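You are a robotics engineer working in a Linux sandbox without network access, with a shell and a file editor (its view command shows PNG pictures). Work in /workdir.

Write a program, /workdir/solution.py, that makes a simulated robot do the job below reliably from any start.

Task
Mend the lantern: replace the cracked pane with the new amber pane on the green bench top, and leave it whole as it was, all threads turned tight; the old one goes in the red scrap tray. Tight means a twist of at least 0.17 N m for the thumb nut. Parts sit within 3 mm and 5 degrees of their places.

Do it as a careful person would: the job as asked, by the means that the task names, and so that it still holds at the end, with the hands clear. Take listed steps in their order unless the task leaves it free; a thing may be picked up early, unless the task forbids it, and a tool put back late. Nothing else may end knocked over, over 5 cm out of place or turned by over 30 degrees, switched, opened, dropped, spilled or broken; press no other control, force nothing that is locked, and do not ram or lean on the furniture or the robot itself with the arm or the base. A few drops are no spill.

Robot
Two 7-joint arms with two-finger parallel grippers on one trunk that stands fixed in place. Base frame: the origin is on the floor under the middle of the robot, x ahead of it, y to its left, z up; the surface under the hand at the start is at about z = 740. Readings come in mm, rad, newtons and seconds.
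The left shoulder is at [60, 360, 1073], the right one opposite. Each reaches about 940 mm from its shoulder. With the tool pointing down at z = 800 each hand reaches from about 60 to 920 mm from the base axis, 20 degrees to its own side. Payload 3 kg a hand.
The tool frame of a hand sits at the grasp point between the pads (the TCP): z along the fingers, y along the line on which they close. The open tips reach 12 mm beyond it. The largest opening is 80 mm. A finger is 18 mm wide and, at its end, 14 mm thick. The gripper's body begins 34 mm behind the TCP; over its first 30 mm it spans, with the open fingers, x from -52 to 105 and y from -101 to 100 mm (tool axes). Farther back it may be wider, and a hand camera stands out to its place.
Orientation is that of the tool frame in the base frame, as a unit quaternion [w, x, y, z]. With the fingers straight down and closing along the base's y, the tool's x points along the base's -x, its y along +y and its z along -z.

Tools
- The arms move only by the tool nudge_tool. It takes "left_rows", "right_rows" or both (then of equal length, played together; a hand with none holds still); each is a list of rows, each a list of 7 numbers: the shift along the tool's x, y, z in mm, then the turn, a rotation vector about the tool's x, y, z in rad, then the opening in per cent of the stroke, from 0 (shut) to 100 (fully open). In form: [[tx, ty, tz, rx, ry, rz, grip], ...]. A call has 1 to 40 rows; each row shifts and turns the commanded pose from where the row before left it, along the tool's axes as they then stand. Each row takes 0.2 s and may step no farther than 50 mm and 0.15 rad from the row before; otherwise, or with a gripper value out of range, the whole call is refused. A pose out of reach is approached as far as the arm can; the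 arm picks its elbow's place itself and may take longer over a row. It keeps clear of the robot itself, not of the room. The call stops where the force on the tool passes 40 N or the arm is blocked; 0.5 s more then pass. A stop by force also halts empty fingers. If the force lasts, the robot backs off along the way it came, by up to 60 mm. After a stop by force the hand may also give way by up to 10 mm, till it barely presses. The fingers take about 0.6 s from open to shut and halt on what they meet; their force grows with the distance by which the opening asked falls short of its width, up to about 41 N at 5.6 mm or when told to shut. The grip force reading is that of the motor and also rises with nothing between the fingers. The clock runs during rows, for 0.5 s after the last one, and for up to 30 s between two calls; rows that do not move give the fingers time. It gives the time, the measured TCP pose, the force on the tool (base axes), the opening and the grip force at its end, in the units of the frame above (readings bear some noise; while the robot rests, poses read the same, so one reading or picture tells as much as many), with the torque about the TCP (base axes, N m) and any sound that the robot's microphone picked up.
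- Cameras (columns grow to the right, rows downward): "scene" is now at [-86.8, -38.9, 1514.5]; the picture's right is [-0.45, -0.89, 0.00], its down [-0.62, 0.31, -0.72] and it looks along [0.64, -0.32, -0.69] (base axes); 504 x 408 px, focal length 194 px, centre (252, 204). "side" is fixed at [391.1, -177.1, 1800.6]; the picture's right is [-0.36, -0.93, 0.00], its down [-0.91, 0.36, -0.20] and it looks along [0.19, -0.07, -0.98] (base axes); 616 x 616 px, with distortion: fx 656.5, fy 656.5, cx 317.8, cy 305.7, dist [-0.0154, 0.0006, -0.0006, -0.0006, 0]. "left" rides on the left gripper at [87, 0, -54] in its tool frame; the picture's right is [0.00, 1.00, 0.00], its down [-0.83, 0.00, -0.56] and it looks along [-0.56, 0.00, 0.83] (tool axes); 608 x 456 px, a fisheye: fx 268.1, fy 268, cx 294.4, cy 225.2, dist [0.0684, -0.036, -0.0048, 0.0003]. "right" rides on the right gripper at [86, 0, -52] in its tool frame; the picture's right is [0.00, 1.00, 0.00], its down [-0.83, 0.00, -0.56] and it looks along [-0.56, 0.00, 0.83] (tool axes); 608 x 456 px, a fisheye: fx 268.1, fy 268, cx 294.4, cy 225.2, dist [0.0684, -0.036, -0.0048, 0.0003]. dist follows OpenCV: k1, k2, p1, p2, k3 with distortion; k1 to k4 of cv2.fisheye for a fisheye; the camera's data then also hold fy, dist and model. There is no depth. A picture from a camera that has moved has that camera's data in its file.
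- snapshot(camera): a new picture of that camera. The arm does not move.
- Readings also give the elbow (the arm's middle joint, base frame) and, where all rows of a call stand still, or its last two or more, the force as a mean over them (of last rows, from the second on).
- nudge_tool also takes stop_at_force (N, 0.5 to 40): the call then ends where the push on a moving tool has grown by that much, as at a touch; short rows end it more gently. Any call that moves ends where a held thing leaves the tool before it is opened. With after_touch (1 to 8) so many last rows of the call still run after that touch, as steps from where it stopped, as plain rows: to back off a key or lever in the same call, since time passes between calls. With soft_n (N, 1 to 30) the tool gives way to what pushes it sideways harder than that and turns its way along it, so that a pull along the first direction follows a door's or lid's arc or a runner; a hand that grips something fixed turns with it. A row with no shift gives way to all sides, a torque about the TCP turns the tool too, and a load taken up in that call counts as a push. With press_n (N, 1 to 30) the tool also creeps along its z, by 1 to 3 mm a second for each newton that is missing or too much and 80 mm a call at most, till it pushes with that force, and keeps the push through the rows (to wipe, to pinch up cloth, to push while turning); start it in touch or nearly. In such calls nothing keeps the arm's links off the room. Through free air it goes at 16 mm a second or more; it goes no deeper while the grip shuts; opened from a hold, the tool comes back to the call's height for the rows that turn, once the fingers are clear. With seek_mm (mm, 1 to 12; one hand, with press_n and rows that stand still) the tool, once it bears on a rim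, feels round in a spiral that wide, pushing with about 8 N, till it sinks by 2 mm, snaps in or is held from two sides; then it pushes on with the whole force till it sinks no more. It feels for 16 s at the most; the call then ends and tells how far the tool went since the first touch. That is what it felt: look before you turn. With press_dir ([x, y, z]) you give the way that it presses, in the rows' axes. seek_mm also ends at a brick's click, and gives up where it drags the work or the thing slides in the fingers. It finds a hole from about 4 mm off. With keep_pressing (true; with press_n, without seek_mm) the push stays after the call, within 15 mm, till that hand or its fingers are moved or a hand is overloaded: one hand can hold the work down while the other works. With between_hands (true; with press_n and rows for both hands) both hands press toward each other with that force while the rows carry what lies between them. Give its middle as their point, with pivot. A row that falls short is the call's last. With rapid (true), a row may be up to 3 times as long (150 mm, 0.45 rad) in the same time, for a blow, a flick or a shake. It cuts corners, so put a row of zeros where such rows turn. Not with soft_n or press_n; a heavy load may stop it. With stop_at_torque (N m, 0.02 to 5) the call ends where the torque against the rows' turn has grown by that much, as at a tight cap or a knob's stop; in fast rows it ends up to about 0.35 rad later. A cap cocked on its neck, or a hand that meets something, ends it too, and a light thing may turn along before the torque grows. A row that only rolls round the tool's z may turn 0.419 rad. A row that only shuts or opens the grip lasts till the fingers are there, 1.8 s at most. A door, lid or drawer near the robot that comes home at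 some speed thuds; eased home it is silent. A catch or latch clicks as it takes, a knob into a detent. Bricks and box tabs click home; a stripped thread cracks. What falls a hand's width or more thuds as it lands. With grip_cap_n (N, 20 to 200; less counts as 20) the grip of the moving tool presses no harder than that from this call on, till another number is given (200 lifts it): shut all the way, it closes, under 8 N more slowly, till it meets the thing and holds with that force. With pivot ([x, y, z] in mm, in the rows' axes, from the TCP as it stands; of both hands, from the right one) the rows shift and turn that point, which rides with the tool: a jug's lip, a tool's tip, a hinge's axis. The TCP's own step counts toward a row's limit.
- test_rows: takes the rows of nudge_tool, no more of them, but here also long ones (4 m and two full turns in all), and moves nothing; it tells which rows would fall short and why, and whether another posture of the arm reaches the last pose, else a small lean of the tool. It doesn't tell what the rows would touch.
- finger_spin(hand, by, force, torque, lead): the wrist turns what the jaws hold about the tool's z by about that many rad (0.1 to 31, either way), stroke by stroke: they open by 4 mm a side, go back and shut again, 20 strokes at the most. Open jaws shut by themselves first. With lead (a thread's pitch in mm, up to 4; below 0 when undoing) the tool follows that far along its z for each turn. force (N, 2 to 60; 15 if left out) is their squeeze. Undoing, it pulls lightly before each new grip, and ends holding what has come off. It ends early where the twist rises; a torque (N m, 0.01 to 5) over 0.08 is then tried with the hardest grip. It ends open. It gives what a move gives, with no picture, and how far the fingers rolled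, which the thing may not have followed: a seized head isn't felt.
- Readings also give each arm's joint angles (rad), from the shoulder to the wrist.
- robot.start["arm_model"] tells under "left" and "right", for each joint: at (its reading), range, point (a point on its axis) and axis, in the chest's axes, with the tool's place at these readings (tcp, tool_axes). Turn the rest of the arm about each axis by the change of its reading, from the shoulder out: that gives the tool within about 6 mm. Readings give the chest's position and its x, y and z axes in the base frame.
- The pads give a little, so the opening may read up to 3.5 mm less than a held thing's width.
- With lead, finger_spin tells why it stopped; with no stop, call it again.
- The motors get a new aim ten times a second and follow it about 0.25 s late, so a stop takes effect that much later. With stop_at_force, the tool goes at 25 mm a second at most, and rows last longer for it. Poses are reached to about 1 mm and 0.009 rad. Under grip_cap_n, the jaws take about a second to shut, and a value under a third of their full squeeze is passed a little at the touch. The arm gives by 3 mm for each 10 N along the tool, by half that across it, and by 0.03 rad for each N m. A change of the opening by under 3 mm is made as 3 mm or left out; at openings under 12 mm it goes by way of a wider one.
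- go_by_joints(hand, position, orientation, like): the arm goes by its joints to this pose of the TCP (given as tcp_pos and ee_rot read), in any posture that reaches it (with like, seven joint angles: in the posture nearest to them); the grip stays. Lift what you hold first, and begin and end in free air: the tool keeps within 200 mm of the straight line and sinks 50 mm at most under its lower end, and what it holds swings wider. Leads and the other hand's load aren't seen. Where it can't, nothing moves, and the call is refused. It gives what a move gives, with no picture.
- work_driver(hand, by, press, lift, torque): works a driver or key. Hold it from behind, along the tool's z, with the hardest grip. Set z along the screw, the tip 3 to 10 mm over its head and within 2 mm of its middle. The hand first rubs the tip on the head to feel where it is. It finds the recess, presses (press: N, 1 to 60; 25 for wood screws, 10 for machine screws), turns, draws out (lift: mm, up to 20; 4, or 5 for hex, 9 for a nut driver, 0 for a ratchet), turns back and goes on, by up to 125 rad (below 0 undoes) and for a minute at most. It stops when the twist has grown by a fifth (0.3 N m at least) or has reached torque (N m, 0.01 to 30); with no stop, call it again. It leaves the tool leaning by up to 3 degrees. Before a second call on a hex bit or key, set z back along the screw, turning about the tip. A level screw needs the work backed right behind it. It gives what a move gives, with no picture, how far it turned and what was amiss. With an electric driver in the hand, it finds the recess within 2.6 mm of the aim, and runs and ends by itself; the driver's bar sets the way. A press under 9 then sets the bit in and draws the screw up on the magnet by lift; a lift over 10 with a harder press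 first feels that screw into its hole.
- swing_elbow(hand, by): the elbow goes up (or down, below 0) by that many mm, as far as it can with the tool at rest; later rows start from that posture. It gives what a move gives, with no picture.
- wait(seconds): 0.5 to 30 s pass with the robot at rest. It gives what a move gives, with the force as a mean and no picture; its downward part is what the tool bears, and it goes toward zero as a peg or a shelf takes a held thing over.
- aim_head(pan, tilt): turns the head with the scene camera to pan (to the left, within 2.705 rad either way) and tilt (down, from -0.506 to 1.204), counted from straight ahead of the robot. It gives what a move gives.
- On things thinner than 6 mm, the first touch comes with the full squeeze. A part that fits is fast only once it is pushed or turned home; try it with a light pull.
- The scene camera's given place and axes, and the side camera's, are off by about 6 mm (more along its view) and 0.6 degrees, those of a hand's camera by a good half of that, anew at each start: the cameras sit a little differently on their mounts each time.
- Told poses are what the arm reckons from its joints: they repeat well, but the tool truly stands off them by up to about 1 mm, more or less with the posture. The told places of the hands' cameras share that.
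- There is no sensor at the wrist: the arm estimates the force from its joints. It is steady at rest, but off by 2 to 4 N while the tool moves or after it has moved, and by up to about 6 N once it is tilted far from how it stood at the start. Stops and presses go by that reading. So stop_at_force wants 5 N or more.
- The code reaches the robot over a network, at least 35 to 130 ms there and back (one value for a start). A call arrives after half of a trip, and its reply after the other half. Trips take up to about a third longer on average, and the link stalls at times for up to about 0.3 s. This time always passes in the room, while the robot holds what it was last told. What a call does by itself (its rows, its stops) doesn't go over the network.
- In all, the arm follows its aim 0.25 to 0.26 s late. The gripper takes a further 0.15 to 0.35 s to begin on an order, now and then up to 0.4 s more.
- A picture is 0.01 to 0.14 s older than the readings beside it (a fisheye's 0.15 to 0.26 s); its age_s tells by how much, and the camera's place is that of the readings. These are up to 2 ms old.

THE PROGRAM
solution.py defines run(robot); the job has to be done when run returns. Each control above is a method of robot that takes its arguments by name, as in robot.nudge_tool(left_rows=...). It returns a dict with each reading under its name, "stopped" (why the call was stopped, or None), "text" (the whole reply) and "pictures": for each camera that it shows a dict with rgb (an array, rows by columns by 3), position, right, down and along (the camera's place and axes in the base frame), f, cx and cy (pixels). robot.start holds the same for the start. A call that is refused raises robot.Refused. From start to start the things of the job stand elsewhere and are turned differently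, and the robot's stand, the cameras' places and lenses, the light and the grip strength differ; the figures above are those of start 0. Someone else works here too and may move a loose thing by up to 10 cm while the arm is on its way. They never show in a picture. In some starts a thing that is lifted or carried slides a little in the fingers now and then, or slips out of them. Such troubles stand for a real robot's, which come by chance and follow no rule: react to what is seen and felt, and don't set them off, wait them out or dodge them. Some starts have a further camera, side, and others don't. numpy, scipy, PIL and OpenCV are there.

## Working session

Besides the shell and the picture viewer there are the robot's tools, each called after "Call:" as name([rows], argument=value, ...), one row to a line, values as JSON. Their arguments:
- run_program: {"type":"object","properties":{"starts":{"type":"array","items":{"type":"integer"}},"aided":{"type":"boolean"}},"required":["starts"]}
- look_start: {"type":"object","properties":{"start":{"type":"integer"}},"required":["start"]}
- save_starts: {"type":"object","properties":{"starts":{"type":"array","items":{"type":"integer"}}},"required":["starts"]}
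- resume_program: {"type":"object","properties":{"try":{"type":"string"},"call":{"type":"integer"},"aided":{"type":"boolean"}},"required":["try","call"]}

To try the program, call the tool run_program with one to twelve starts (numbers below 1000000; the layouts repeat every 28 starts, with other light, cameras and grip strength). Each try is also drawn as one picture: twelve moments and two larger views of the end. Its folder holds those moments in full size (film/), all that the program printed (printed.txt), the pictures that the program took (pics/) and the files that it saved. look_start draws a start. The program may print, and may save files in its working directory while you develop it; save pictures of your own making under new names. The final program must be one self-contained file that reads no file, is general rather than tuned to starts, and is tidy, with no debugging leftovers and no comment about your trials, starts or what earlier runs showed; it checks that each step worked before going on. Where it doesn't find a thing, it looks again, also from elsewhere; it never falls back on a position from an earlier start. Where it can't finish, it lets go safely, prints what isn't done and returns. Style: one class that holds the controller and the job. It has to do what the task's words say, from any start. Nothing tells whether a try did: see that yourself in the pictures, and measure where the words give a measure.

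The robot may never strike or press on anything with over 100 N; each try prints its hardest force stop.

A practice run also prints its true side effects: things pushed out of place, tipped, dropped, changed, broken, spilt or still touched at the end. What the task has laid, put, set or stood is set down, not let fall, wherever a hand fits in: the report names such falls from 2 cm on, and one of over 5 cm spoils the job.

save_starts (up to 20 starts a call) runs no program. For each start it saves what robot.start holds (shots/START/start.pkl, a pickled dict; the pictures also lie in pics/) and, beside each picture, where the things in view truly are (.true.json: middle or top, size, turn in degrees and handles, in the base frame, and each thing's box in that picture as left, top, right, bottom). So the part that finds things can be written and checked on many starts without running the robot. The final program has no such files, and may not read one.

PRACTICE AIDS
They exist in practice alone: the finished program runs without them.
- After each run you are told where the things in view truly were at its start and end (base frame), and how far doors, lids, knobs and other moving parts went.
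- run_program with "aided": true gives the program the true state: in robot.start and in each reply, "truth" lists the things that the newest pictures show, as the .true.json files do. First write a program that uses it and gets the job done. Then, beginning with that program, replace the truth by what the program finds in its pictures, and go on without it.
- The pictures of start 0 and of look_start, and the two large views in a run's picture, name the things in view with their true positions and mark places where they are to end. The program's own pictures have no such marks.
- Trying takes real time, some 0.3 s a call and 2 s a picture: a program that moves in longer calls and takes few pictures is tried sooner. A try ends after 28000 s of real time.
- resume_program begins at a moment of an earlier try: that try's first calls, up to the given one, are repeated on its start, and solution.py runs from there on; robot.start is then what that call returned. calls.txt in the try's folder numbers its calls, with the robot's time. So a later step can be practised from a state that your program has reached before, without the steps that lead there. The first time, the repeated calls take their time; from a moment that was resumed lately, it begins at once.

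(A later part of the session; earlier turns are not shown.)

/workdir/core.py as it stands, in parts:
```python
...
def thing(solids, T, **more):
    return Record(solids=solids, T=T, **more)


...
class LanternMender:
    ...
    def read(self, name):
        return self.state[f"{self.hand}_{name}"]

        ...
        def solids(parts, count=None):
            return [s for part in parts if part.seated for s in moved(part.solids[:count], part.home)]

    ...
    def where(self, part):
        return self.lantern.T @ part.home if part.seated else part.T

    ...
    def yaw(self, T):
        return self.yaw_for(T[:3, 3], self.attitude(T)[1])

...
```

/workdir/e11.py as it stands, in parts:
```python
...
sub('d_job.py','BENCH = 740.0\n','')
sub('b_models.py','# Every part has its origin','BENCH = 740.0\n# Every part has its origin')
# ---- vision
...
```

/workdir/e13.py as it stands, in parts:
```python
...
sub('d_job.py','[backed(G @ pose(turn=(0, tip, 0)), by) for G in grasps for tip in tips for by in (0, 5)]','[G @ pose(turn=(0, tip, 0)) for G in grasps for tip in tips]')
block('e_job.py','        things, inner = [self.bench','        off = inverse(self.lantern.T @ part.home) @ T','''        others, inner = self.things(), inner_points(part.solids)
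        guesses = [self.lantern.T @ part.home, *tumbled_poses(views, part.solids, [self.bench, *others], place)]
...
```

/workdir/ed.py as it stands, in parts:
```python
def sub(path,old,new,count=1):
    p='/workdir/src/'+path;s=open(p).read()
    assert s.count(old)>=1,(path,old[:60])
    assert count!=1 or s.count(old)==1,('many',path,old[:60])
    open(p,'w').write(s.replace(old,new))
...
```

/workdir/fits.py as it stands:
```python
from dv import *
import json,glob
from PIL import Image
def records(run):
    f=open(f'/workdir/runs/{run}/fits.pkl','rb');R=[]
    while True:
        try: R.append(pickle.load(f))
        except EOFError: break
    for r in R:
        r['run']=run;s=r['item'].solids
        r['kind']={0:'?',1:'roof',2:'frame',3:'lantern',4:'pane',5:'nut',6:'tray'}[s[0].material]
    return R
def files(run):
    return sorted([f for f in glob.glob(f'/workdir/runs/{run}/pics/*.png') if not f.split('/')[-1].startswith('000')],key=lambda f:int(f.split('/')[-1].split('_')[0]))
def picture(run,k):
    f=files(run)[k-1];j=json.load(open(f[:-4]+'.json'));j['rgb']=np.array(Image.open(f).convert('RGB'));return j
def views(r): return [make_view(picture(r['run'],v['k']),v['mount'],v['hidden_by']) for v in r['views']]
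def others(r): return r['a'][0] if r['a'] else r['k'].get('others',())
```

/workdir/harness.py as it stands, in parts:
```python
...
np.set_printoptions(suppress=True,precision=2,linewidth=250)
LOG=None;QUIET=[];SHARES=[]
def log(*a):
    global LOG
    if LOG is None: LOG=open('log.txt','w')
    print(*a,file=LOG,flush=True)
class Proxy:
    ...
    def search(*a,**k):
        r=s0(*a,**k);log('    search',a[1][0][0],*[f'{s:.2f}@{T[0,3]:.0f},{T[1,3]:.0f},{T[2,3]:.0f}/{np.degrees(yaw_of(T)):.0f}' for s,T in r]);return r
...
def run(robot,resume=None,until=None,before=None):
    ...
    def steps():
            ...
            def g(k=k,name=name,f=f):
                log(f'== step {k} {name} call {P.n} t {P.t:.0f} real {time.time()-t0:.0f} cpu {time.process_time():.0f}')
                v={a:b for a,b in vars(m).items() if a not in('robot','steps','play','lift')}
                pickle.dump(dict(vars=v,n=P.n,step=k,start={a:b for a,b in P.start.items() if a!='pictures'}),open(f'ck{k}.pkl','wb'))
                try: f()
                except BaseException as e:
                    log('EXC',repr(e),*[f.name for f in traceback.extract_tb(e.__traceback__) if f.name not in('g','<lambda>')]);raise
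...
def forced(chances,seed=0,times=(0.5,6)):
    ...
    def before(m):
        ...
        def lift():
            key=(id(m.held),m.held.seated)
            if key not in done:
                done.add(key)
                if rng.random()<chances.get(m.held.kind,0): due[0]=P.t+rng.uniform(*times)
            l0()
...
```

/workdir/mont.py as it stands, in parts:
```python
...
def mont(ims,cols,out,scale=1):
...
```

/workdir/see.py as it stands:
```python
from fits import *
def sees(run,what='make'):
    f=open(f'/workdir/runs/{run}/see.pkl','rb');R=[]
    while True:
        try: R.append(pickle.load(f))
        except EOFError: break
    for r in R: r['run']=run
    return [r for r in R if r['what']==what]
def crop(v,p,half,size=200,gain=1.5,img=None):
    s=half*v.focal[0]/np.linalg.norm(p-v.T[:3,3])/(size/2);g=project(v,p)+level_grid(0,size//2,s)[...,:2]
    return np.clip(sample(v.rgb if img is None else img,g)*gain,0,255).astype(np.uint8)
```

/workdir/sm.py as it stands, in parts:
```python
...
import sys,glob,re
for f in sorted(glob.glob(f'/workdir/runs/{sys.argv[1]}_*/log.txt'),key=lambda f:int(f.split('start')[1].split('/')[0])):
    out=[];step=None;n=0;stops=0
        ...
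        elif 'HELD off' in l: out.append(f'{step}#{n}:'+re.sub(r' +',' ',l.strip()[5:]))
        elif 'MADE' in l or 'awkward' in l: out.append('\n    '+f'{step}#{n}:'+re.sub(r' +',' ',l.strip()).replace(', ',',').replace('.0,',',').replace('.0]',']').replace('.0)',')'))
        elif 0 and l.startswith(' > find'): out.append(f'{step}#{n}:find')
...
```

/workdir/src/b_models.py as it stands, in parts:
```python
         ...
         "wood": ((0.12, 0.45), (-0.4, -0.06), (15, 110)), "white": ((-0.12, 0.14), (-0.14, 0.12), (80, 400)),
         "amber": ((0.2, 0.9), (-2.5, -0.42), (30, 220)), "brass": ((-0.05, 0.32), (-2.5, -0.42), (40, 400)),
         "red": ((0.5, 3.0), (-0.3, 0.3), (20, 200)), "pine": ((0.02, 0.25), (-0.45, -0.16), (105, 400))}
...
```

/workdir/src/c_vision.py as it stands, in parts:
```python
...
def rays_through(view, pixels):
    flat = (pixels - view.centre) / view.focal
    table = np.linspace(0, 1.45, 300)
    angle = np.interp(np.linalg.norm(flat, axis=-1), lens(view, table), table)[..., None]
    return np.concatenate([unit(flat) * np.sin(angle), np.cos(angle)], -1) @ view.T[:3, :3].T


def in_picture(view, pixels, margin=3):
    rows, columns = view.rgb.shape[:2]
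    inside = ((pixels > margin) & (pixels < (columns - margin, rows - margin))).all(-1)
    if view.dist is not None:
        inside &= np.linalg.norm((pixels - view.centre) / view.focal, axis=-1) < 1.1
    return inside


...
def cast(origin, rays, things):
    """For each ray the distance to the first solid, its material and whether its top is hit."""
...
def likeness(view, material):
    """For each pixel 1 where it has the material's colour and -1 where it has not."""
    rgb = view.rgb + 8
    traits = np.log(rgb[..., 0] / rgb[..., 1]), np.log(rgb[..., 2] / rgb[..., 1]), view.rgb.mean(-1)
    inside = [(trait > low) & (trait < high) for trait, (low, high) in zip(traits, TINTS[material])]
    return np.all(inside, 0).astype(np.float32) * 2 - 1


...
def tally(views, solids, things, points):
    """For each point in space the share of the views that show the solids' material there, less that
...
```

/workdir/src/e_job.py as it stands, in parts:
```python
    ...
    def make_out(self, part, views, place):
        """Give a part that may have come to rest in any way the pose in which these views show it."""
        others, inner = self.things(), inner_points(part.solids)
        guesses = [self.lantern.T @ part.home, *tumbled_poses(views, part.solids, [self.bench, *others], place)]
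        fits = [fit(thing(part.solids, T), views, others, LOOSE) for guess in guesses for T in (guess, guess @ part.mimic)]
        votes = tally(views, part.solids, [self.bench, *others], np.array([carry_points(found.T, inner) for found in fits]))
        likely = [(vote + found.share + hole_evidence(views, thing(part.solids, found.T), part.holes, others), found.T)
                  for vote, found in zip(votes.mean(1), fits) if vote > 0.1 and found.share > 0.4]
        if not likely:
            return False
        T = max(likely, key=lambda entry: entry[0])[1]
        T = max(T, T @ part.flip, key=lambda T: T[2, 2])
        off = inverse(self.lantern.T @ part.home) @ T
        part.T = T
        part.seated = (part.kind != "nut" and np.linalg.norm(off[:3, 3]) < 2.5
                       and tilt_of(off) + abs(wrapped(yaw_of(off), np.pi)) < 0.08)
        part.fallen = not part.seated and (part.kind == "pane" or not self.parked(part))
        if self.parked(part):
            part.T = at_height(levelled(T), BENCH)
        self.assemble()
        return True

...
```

View /workdir/my/m.png

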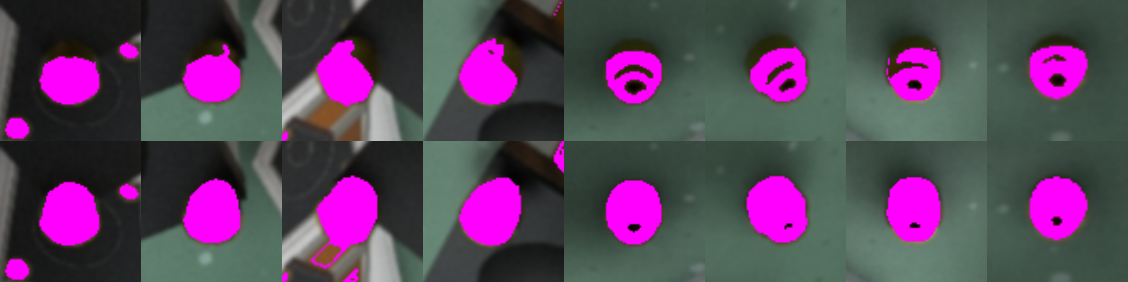

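```bash
cd /workdir; cat > e14.py <<'E'
from ed import *
sub('b_models.py','"brass": ((-0.05, 0.32), (-2.5, -0.42), (40, 400))','"brass": ((-0.3, 0.4), (-2.5, -0.42), (12, 400))')
sub('e_job.py','if vote > 0.1 and found.share > 0.4]','if vote > 0.1 and found.share > max(0.25, 0.7 - vote)]')
E
python e14.py; ./build.sh
python - <<'E'
s=open('/workdir/harness.py').read()
s=s.replace("key=(id(m.held),m.held.seated)","key=(id(m.held),STEP[0])").replace("SHARES=[]","SHARES=[];STEP=[0]").replace("                log(f'== step {k} {name}","                STEP[0]=k;log(f'== step {k} {name}")
open('/workdir/harness.py','w').write(s)
s=open('/workdir/sm.py').read()
s=s.replace("elif 'MADE' in l or 'awkward' in l: out","elif 'MADE' in l and 'False' not in l: out.append(f'{step}#{n}:'+made(l))\n        elif 'awkward' in l: out.append(' '.join(l.split()[1:3]).replace('tip','T').replace('lean','L'))\n        elif 'MADE' in l: out")
s=s.replace("for f in sorted","""import ast,numpy as np
def made(l):
    m=re.search(r'MADE (\\w+) (\\d) (\\[.*?\\]) yaw(-?\\d+) tilt(\\d+) seated(\\d) best \\((.*?),.*TRUE (.*)',l);c=np.array(ast.literal_eval(m.group(3)))
    t=min(ast.literal_eval(m.group(8)) or [([0,0,0],0,0)],key=lambda t:np.linalg.norm(c-t[0]))
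    return f"{m.group(1)} z{c[2]:.0f} e{np.linalg.norm(c-t[0]):.1f} t{m.group(5)}/{t[2]} q{m.group(7)}"+' S'*int(m.group(6))
for f in sorted""",1)
open('/workdir/sm.py','w').write(s)
E
python sm.py 046 40
```

```text
start28 1#118:nut z881 e4.3 t176/0 q0.77 | T2.60 L0.49 | 1#153:nut z874 e1.0 t51/142 q1.09 | T0.40 L0.51 | 3#229:roof z764 e1.2 t0/0 q1.7 | 
    4#253:MADE frame 4 False best (0.51,0.21) TRUE [([626,-304,847],-48,0)] | 4#267:frame z846 e1.4 t0/0 q1.16 S | 9#363:seek | 10#442:nut z751 e1.5 t177/180 q1.17 | 10#442:("a thumb nut lies where the fingers can't get round i 10
```

Call:
run_program(starts=[28,29,32,37,2,12], aided=true)

```text
start 28: the program ran to its end; ended at 1196 s after 605 calls; force stops 0; side effects: none; picture: runs/047_start28/film.png
truly, at the start (base frame, mm): white lantern middle [621.0, -303.0, 807.0], turned -50.0 degrees; amber pane middle [588.0, -264.0, 795.0], turned 40.0 degrees; amber pane middle [620.0, -505.0, 791.0], turned -90.0 degrees; lantern frame middle [621.0, -303.0, 847.0], turned -50.0 degrees; lantern roof middle [621.0, -303.0, 878.0], turned -50.0 degrees; thumb nut middle [548.0, -297.0, 871.0], turned -50.0 degrees; thumb nut middle [695.0, -309.0, 871.0], turned -50.0 degrees; cracked pane middle [582.0, -337.0, 795.0], turned -50.0 degrees; red scrap tray top [480.0, -520.0, 744.0], turned -90.0 degrees; red scrap tray middle [480.0, -520.0, 752.0], turned -90.0 degrees
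truly, at the end (base frame, mm): white lantern middle [628.0, -302.0, 807.0], turned -51.0 degrees; amber pane middle [596.0, -262.0, 795.0], turned 39.0 degrees; amber pane middle [588.0, -334.0, 795.0], turned -51.0 degrees; lantern frame middle [629.0, -302.0, 847.0], turned -142.0 degrees; lantern roof middle [629.0, -302.0, 878.0], turned -51.0 degrees; thumb nut middle [555.0, -294.0, 871.0], turned -75.0 degrees; thumb nut middle [701.0, -310.0, 871.0], turned 160.0 degrees; cracked pane middle [480.0, -522.0, 746.0], turned -15.0 degrees; red scrap tray top [480.0, -520.0, 744.0], turned -90.0 degrees; red scrap tray middle [480.0, -520.0, 752.0], turned -90.0 degrees
truly, parts that move: light switch rocker turns from -7 (shut) to 7 (open) degrees: 7 at the start, 7 to 7 on the way, 7 at the end
The lantern is mended.

start 29: the program ran to its end; ended at 629 s after 253 calls; force stops 4, the hardest at 47 N; side effects: none; picture: runs/047_start29/film.png
truly, at the start (base frame, mm): white lantern middle [561.0, -233.0, 807.0], turned -142.0 degrees; amber pane middle [520.0, -265.0, 795.0], turned -52.0 degrees; amber pane middle [620.0, -555.0, 791.0], turned -90.0 degrees; lantern frame middle [561.0, -233.0, 847.0], turned -142.0 degrees; lantern roof middle [561.0, -233.0, 878.0], turned -142.0 degrees; thumb nut middle [569.0, -160.0, 871.0], turned -142.0 degrees; thumb nut middle [552.0, -306.0, 871.0], turned -142.0 degrees; cracked pane middle [528.0, -192.0, 795.0], turned -142.0 degrees; red scrap tray top [480.0, -570.0, 744.0], turned -90.0 degrees; red scrap tray middle [480.0, -570.0, 752.0], turned -90.0 degrees; leaflet middle [772.0, -77.0, 885.0], turned -89.0 degrees
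truly, at the end (base frame, mm): white lantern middle [562.0, -232.0, 807.0], turned -141.0 degrees; amber pane middle [595.0, -273.0, 795.0], turned -141.0 degrees; amber pane middle [521.0, -265.0, 795.0], turned -51.0 degrees; amber pane middle [620.0, -555.0, 791.0], turned -90.0 degrees; lantern frame middle [563.0, -232.0, 847.0], turned -141.0 degrees; lantern roof middle [533.0, -207.0, 888.0], turned -155.0 degrees; thumb nut middle [426.0, -162.0, 751.0], turned -105.0 degrees; thumb nut middle [458.0, -321.0, 751.0], turned -53.0 degrees; cracked pane middle [530.0, -191.0, 795.0], turned -141.0 degrees; red scrap tray top [480.0, -570.0, 744.0], turned -90.0 degrees
Stopped: the roof can't be grasped. Not done: take off the roof, take off the frame, put the cracked pane in the tray, put in the new pane, put on the frame, put on the roof, screw on the first nut, screw on the second nut, draw back.

start 32: the program ran to its end; ended at 1200 s after 610 calls; force stops 0; side effects: none; picture: runs/047_start32/film.png
truly, at the start (base frame, mm): white lantern middle [613.0, 298.0, 807.0], turned -113.0 degrees; amber pane middle [661.0, 278.0, 795.0], turned -113.0 degrees; amber pane middle [593.0, 250.0, 795.0], turned -23.0 degrees; amber pane middle [866.0, 81.0, 791.0], turned -45.0 degrees; lantern frame middle [613.0, 298.0, 847.0], turned -113.0 degrees; lantern roof middle [613.0, 298.0, 878.0], turned -113.0 degrees; thumb nut middle [585.0, 366.0, 871.0], turned -113.0 degrees; thumb nut middle [641.0, 230.0, 871.0], turned -113.0 degrees; cracked pane middle [565.0, 318.0, 795.0], turned -113.0 degrees; red scrap tray top [742.0, 50.0, 744.0], turned -133.0 degrees; leaflet middle [742.0, 419.0, 885.0], turned -46.0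 degrees
truly, at the end (base frame, mm): white lantern middle [621.0, 298.0, 807.0], turned -116.0 degrees; amber pane middle [668.0, 275.0, 795.0], turned -116.0 degrees; amber pane middle [598.0, 252.0, 795.0], turned -26.0 degrees; amber pane middle [573.0, 321.0, 795.0], turned -115.0 degrees; lantern frame middle [620.0, 298.0, 847.0], turned -116.0 degrees; lantern roof middle [621.0, 298.0, 878.0], turned -115.0 degrees; thumb nut middle [596.0, 368.0, 871.0], turned -33.0 degrees; thumb nut middle [645.0, 229.0, 871.0], turned -34.0 degrees; cracked pane middle [740.0, 46.0, 746.0], turned -28.0 degrees; red scrap tray top [742.0, 50.0, 744.0], turned -133.0 degrees
The lantern is mended.

start 37: the program ran to its end; ended at 568 s after 223 calls; force stops 0; side effects: none; picture: runs/047_start37/film.png
truly, at the start (base frame, mm): white lantern middle [669.0, 48.0, 807.0], turned -33.0 degrees; amber pane middle [626.0, 76.0, 795.0], turned 57.0 degrees; amber pane middle [866.0, -60.0, 791.0], turned -45.0 degrees; lantern frame middle [669.0, 48.0, 847.0], turned -33.0 degrees; lantern roof middle [669.0, 48.0, 878.0], turned -33.0 degrees; thumb nut middle [597.0, 33.0, 871.0], turned -33.0 degrees; thumb nut middle [741.0, 63.0, 871.0], turned -33.0 degrees; cracked pane middle [641.0, 4.0, 795.0], turned -33.0 degrees; red scrap tray top [778.0, -170.0, 744.0], turned -45.0 degrees; leaflet middle [670.0, 388.0, 885.0], turned -48.0 degrees; red scrap tray middle [778.0, -170.0, 752.0], turned -45.0 degrees
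truly, at the end (base frame, mm): white lantern middle [669.0, 49.0, 807.0], turned -32.0 degrees; amber pane middle [696.0, 93.0, 795.0], turned -32.0 degrees; amber pane middle [624.0, 76.0, 795.0], turned 59.0 degrees; amber pane middle [714.0, 21.0, 795.0], turned 58.0 degrees; amber pane middle [866.0, -60.0, 791.0], turned -45.0 degrees; lantern frame middle [390.0, 264.0, 747.0], turned -30.0 degrees; lantern roof middle [534.0, 168.0, 764.0], turned -31.0 degrees; thumb nut middle [490.0, 54.0, 751.0], turned 116.0 degrees; thumb nut middle [517.0, -9.0, 751.0], turned 132.0 degrees; cracked pane middle [642.0, 5.0, 795.0], turned -31.0 degrees; red scrap tray top [778.0, -170.0, 744.0], turned -45.0 degrees; leaflet middle [670.0, 388.0, 885.0], turned -48.0 degrees
Stopped: the arm falls short of where it has to go. Not done: take off the frame, put the cracked pane in the tray, put in the new pane, put on the frame, put on the roof, screw on the first nut, screw on the second nut, draw back.
The arm stays where it is: the arm falls short of where it has to go.

start 2: the program ran to its end; ended at 205 s after 73 calls; force stops 0; side effects: none; picture: runs/047_start2/film.png
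truly, at the start (base frame, mm): white lantern middle [512.0, -215.0, 807.0], turned -75.0 degrees; amber pane middle [562.0, -202.0, 795.0], turned -75.0 degrees; amber pane middle [498.0, -165.0, 795.0], turned 15.0 degrees; amber pane middle [525.0, -266.0, 795.0], turned 15.0 degrees; amber pane middle [620.0, -555.0, 791.0], turned -90.0 degrees; lantern frame middle [512.0, -215.0, 847.0], turned -75.0 degrees; lantern roof middle [512.0, -215.0, 878.0], turned -75.0 degrees; thumb nut middle [448.0, -178.0, 871.0], turned -75.0 degrees; thumb nut middle [575.0, -252.0, 871.0], turned -75.0 degrees; cracked pane middle [461.0, -229.0, 795.0], turned -75.0 degrees; red scrap tray top [477.0, -440.0, 744.0], turned 138.0 degrees; red scrap tray middle [477.0, -440.0, 752.0], turned 138.0 degrees; leaflet middle [712.0, -220.0, 885.0], turned -85.0 degrees
truly, at the end (base frame, mm): white lantern middle [511.0, -216.0, 807.0], turned -74.0 degrees; amber pane middle [561.0, -202.0, 795.0], turned -74.0 degrees; amber pane middle [497.0, -166.0, 795.0], turned 16.0 degrees; amber pane middle [620.0, -555.0, 791.0], turned -90.0 degrees; lantern frame middle [511.0, -216.0, 847.0], turned -74.0 degrees; lantern roof middle [511.0, -216.0, 878.0], turned -74.0 degrees; thumb nut middle [447.0, -180.0, 871.0], turned -74.0 degrees; thumb nut middle [641.0, -295.0, 752.0], turned 84.0 degrees; cracked pane middle [461.0, -230.0, 795.0], turned -74.0 degrees; red scrap tray top [477.0, -440.0, 744.0], turned 138.0 degrees; red scrap tray middle [477.0, -440.0, 752.0], turned 138.0 degrees
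Stopped: a thumb nut lies where the fingers can't get round it. Not done: take off the first nut, take off the second nut, take off the roof, take off the frame, put the cracked pane in the tray, put in the new pane, put on the frame, put on the roof, screw on the first nut, screw on the second nut, draw back.

start 12: the program ran to its end; ended at 748 s after 304 calls; force stops 0; side effects: none; picture: runs/047_start12/film.png
truly, at the start (base frame, mm): white lantern middle [594.0, 235.0, 807.0], turned -45.0 degrees; amber pane middle [557.0, 272.0, 795.0], turned 45.0 degrees; amber pane middle [866.0, 81.0, 791.0], turned -45.0 degrees; lantern frame middle [594.0, 235.0, 847.0], turned -45.0 degrees; lantern roof middle [594.0, 235.0, 878.0], turned -45.0 degrees; thumb nut middle [520.0, 235.0, 871.0], turned -45.0 degrees; thumb nut middle [667.0, 235.0, 871.0], turned -45.0 degrees; cracked pane middle [557.0, 198.0, 795.0], turned -45.0 degrees; red scrap tray top [733.0, 30.0, 744.0], turned -41.0 degrees; leaflet middle [679.0, 485.0, 885.0], turned -59.0 degrees; red scrap tray middle [733.0, 30.0, 752.0], turned -41.0 degrees
truly, at the end (base frame, mm): white lantern middle [594.0, 235.0, 807.0], turned -43.0 degrees; amber pane middle [630.0, 274.0, 795.0], turned -43.0 degrees; amber pane middle [555.0, 271.0, 795.0], turned 47.0 degrees; amber pane middle [632.0, 200.0, 795.0], turned 47.0 degrees; amber pane middle [866.0, 81.0, 791.0], turned -45.0 degrees; lantern frame middle [594.0, 236.0, 847.0], turned -43.0 degrees; lantern roof middle [582.0, 263.0, 887.0], turned -40.0 degrees; thumb nut middle [458.0, 178.0, 751.0], turned -127.0 degrees; thumb nut middle [507.0, 131.0, 751.0], turned -122.0 degrees; cracked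 pane middle [558.0, 197.0, 795.0], turned -43.0 degrees; red scrap tray top [733.0, 30.0, 744.0], turned -41.0 degrees
Stopped: the roof can't be grasped. Not done: take off the roof, take off the frame, put the cracked pane in the tray, put in the new pane, put on the frame, put on the roof, screw on the first nut, screw on the second nut, draw back.
```

```bash
cd /workdir; python sm.py 047 40
```

```text
start2 1#71:nut z743 e12.1 t18/85 q0.8 | 1#71:("a thumb nut lies where the fingers can't get round i 
start12 1#73:nut z877 e0.7 t3/0 q1.34 | T0.00 L0.06 | 2#129:nut z876 e1.7 t2/0 q1.44 | T0.00 L0.04 | 3#167:roof z880 e33.5 t8/10 q1.01 | T0.00 L0.14 | 3#189:roof z881 e34.1 t8/10 q0.93 | T0.00 L0.15 | 3#211:roof z881 e34.2 t9/10 q0.99 | T0.00 L0.16 | 3#233:roof z881 e34.2 t9/10 q0.97 | T0.00 L0.16 | 3#257:roof z880 e34.3 t9/10 q1.0 | T0.00 L0.15 | 3#280:roof z881 e34.2 t9/10 q0.98 | T0.00 L0.16 | 3#302:roof z864 e34.3 t50/10 q0.99 | 3#302:("the roof can't be grasped") take_off set_right pick_ 18
start28 1#119:nut z877 e0.5 t2/0 q1.17 | T0.00 L0.03 | 2#176:nut z752 e1.6 t92/90 q1.33 | T0.78 L0.82 | 2#208:nut z751 e0.7 t0/0 q1.87 | 4#248:frame z800 e1.2 t65/115 q1.01 | T0.58 L0.55 | 4#279:frame z747 e1.1 t0/180 q1.37 | 6#314:seek | 7#342:frame z846 e1.1 t0/180 q1.15 S | 9#371:seek 11
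start29 3#121:roof z872 e38.0 t2/10 q1.01 | T0.00 L0.03 | 3#123:F1.0, -8.7, 28.4 | 3#124:STOP41 | 3#125:F1.9, -7.4, 28.2 | 3#143:roof z870 e40.2 t3/10 q0.99 | T0.00 L0.06 | 3#145:F-1.2, -6.7, 25.1 | 3#146:F0.0, -9.4, 37.2 | 3#147:STOP47 | 3#165:roof z871 e40.8 t3/10 q0.98 | T0.00 L0.05 | 3#167:F0.7, -5.3, 22.5 | 3#168:F-0.2, -6.1, 31.5 | 3#169:STOP47 | 3#187:roof z872 e40.8 t2/10 q1.01 | T0.00 L0.03 | 3#189:F-1.8, -6.2, 22.0 | 3#190:F-3.2, -9.0, 31.6 | 3#191:STOP47 | 3#209:roof z872 e41.4 t4/10 q1.02 | T0.00 L0.06 | 3#230:roof z872 e42.3 t4/10 q0.96 | T0.00 L0.08 | 3#251:roof z873 e44.5 t7/10 q1.02 | 3#251:("the roof can't be grasped") take_off set_right pick_ 26
start32 1#73:nut z751 e0.4 t0/0 q1.9 | 3#131:roof z877 e0.6 t0/0 q1.64 S | 4#168:frame z846 e0.8 t0/0 q1.02 S | T0.25 L0.25 | 
    9#293:MADE nut 4 False best (0,0) TRUE [([506,465,751],41,0),([462,226,751],27,0)] | 
    9#301:MADE nut 4 False best (0.17,-0.26) TRUE [([506,465,751],41,0),([462,226,751],27,0)] | 
    9#309:MADE nut 4 False best (0.62,-0.1) TRUE [([506,465,751],41,0),([462,226,751],27,0)] | 
    9#323:MADE nut 4 False best (0.6,-0.08) TRUE [([506,465,751],41,0),([462,226,751],27,0)] | 
    9#331:MADE nut 4 False best (0,0) TRUE [([506,465,751],41,0),([462,226,751],27,0)] | 
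    9#339:MADE nut 4 False best (0.22,-0.2) TRUE [([506,465,751],41,0),([462,226,751],27,0)] | 9#353:nut z751 e1.0 t0/0 q1.86 | 
    10#473:MADE nut 4 False best (0.02,-0.18) TRUE [([586,367,871],-30,0),([643,231,877],8,0)] | 10#481:nut z877 e0.5 t3/0 q1.5 | T0.00 L0.05 | 10#547:off [-2.54 -1.4 2.06] tilt 0 0 | 10#549:off [-2.29 -1.59 2.35] tilt 0 0 | 10#551:off [-2.45 -1.34 2.35] tilt 0 0 | 10#553:off [-2.49 -1.1 2.35] tilt 0 0 | 10#555:off [-2.64 -0.94 2.36] tilt 0 0 | 10#557:off [-2.98 -0.39 2.25] tilt 0 0 | 10#559:off [-3.14 -0.12 2.15] tilt 0 0 | 10#561:off [-3.17 0.12 2.25] tilt 0 0 | 10#563:off [-2.89 0.1 2.55] tilt 0 0 | 10#565:off [-2.81 0.26 2.65] tilt 0 0 | 10#567:off [-2.62 0.52 2.75] tilt 0 0 | 10#569:off [-2.51 0.69 2.75] tilt 0 0 | 10#571:off [-2.6 1.1 2.85] tilt 0 0 | 10#581:off [-1.33 -1.96 2.76] tilt 0 0 | 10#600:off [-2.36 -1.41 2.45] tilt 0 0 | 10#602:off [-2.35 -1.15 2.45] tilt 0 0 30
start37 2#107:nut z751 e0.4 t0/0 q1.85 | 3#132:roof z764 e0.7 t0/0 q1.6 | 4#156:frame z809 e0.7 t90/90 q1.04 | T0.80 L0.77 | 
    4#188:MADE frame 4 False best (0.8,0.08) TRUE [([390,264,747],-30,0)] | 
    4#204:MADE frame 4 False best (0.73,0.01) TRUE [([390,264,747],-30,0)] | 
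    4#220:MADE frame 4 False best (0.87,0.07) TRUE [([390,264,747],-30,0)] | 4#221:('the arm falls short of where it has to go') take_off 
```

```bash
cd /workdir; cat > t38.py <<'E'
from see import *
def votemap(v,solids,things):
    H,W=v.rgb.shape[:2];px=np.stack(np.meshgrid(np.arange(0,W,1.0),np.arange(0,H,1.0)),-1)
    pts=v.T[:3,3]+5*rays_through(v,px);x=tally([v],solids,things,pts);im=v.rgb.copy()
    im[x>0.1]=(170,0,170);im[np.abs(x)<=0.1]=im[np.abs(x)<=0.1]*0.6+(0,0,50);return im
def showcase(run,n,half,size=220,which=(0,2)):
    r=[r for r in sees(run) if r['views'][-1]['n']==n][0];V=views(r);out=[]
    c=min([np.array(t['centre']) for t in r['truth'] if r['kind'] in t['name'] and 'centre' in t],key=lambda c:np.linalg.norm(c-r['place']));print(run,n,'place',r['place'],'true',c)
    for k in which: out+=[crop(V[k],c,half,size),crop(V[k],c,half,size,img=votemap(V[k],r['solids'],r['things']))]
    return out
if __name__=='__main__':
    mont(showcase('047_start12',167,130)+showcase('047_start29',121,130)+showcase('047_start37',188,130)+showcase('047_start2',71,30),4,'my/m.png')
E
python t38.py
```

```text
047_start12 167 place [587.262 262.697 855.   ] true [582. 263. 887.]
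047_start29 121 place [ 555.264 -208.565  855.   ] true [ 550. -204.  891.]
047_start37 188 place [376.18 292.37 757.  ] true [390. 264. 747.]
047_start2 71 place [ 641.046 -293.766  750.   ] true [ 641. -295.  752.]
```

View /workdir/my/m.png

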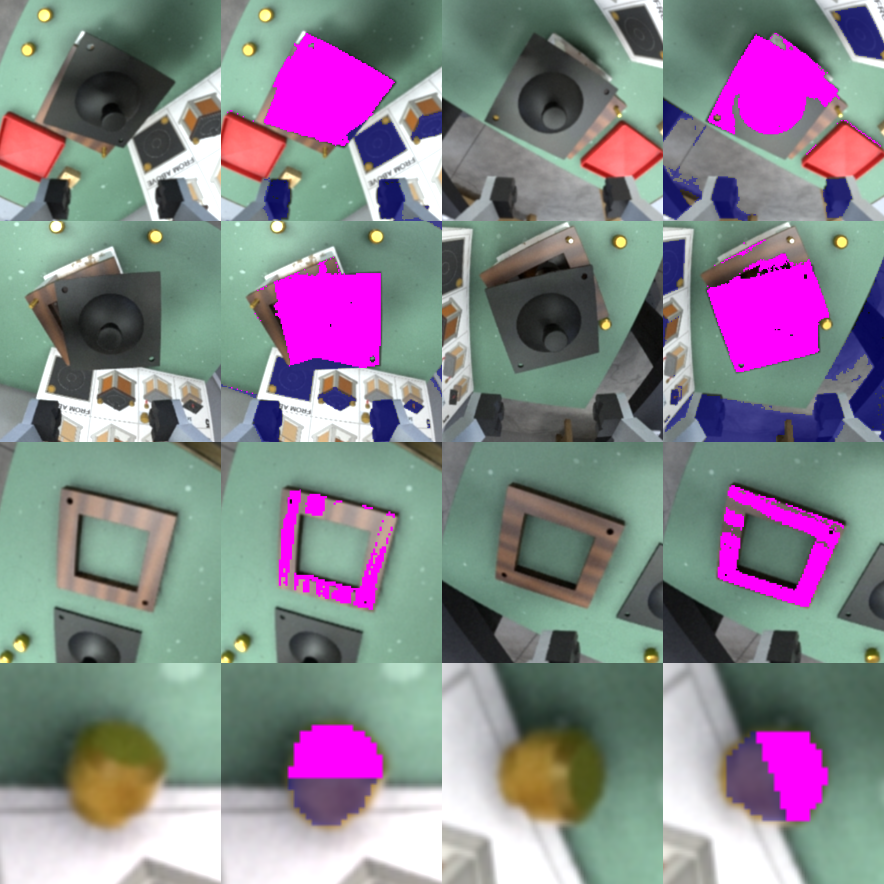

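```bash
cd /workdir; cat > t39.py <<'E'
from see import *
import collections
S=collections.defaultdict(list);rng=np.random.default_rng(0)
for d in sorted(glob.glob('runs/047_*')+glob.glob('runs/035_*')):
    run=d[5:];R=[r for r in records(run) if r['r'].share>0.65 and len(r['views'])==1 and r['kind'] in('lantern','roof','frame','nut')]
    for k in rng.permutation(len(R))[:12]:
        r=R[k];v=views(r)[0];H,W=v.rgb.shape[:2];px=np.stack(np.meshgrid(np.arange(0,W,2),np.arange(0,H,2)),-1)
        oth=[t for t in others(r) if t.solids[0].half.max()<150]
        things=[thing(r['item'].solids,r['r'].T),*oth]
        dd,mat,top=cast(v.T[:3,3],rays_through(v,px).reshape(-1,3),things);hid=np.isfinite(cast(v.T[:3,3],rays_through(v,px).reshape(-1,3),v.hidden_by)[0])
        lab=np.where(hid|np.isinf(dd),99,mat).reshape(px.shape[:2]);lab[~in_picture(v,px)]=99
        for m in range(1,8):
            k=cv2.erode((lab==m).astype(np.uint8),np.ones((5,5)))>0;c=v.rgb[::2,::2][k]
            if len(c)>20: S[m].append(c[rng.integers(0,len(c),200)])
for m in sorted(S):
    c=np.concatenate(S[m]);x=c+8;q=[1,5,50,95,99]
    print(MATERIALS[m],len(S[m]),np.percentile(np.log(x[:,0]/x[:,1]),q).round(2),np.percentile(np.log(x[:,2]/x[:,1]),q).round(2),np.percentile(c.mean(1),q).round(),'|',{k:round(float((likeness(Record(rgb=c),k)>0).mean()),2) for k in TINTS if (likeness(Record(rgb=c),k)>0).mean()>0.03})
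pickle.dump(dict(S),open('my/tints.pkl','wb'))
E
python t39.py
```

```text
black 156 [-0.11 -0.07 -0.03  0.02  0.06] [-0.11 -0.07 -0.01  0.04  0.08] [ 6. 13. 31. 69. 84.] | {'black': 0.96}
wood 73 [0.06 0.12 0.24 0.34 0.42] [-0.4  -0.36 -0.23 -0.06 -0.01] [ 15.  20.  33.  87. 104.] | {'wood': 0.89}
white 163 [-0.14 -0.11 -0.02  0.06  0.12] [-0.17 -0.1  -0.01  0.03  0.05] [ 52.  67. 108. 193. 232.] | {'black': 0.08, 'white': 0.83}
amber 145 [-0.01  0.14  0.36  0.48  0.57] [-1.46 -1.3  -0.84 -0.16 -0.01] [ 27.  37.  57.  98. 136.] | {'wood': 0.09, 'amber': 0.84, 'brass': 0.57}
brass 192 [-0.1  -0.06  0.17  0.26  0.47] [-1.22 -1.09 -0.76 -0.47 -0.  ] [ 14.  24.  61. 210. 266.] | {'amber': 0.21, 'brass': 0.94}
red 119 [-0.01  0.34  0.95  1.35  1.54] [-1.1  -0.78 -0.03  0.04  0.06] [ 22.  29.  88. 150. 180.] | {'amber': 0.09, 'brass': 0.05, 'red': 0.85}
pine 63 [0.04 0.06 0.11 0.15 0.17] [-0.36 -0.34 -0.27 -0.23 -0.22] [ 41.  56.  99. 188. 205.] | {'wood': 0.1, 'pine': 0.48}
```

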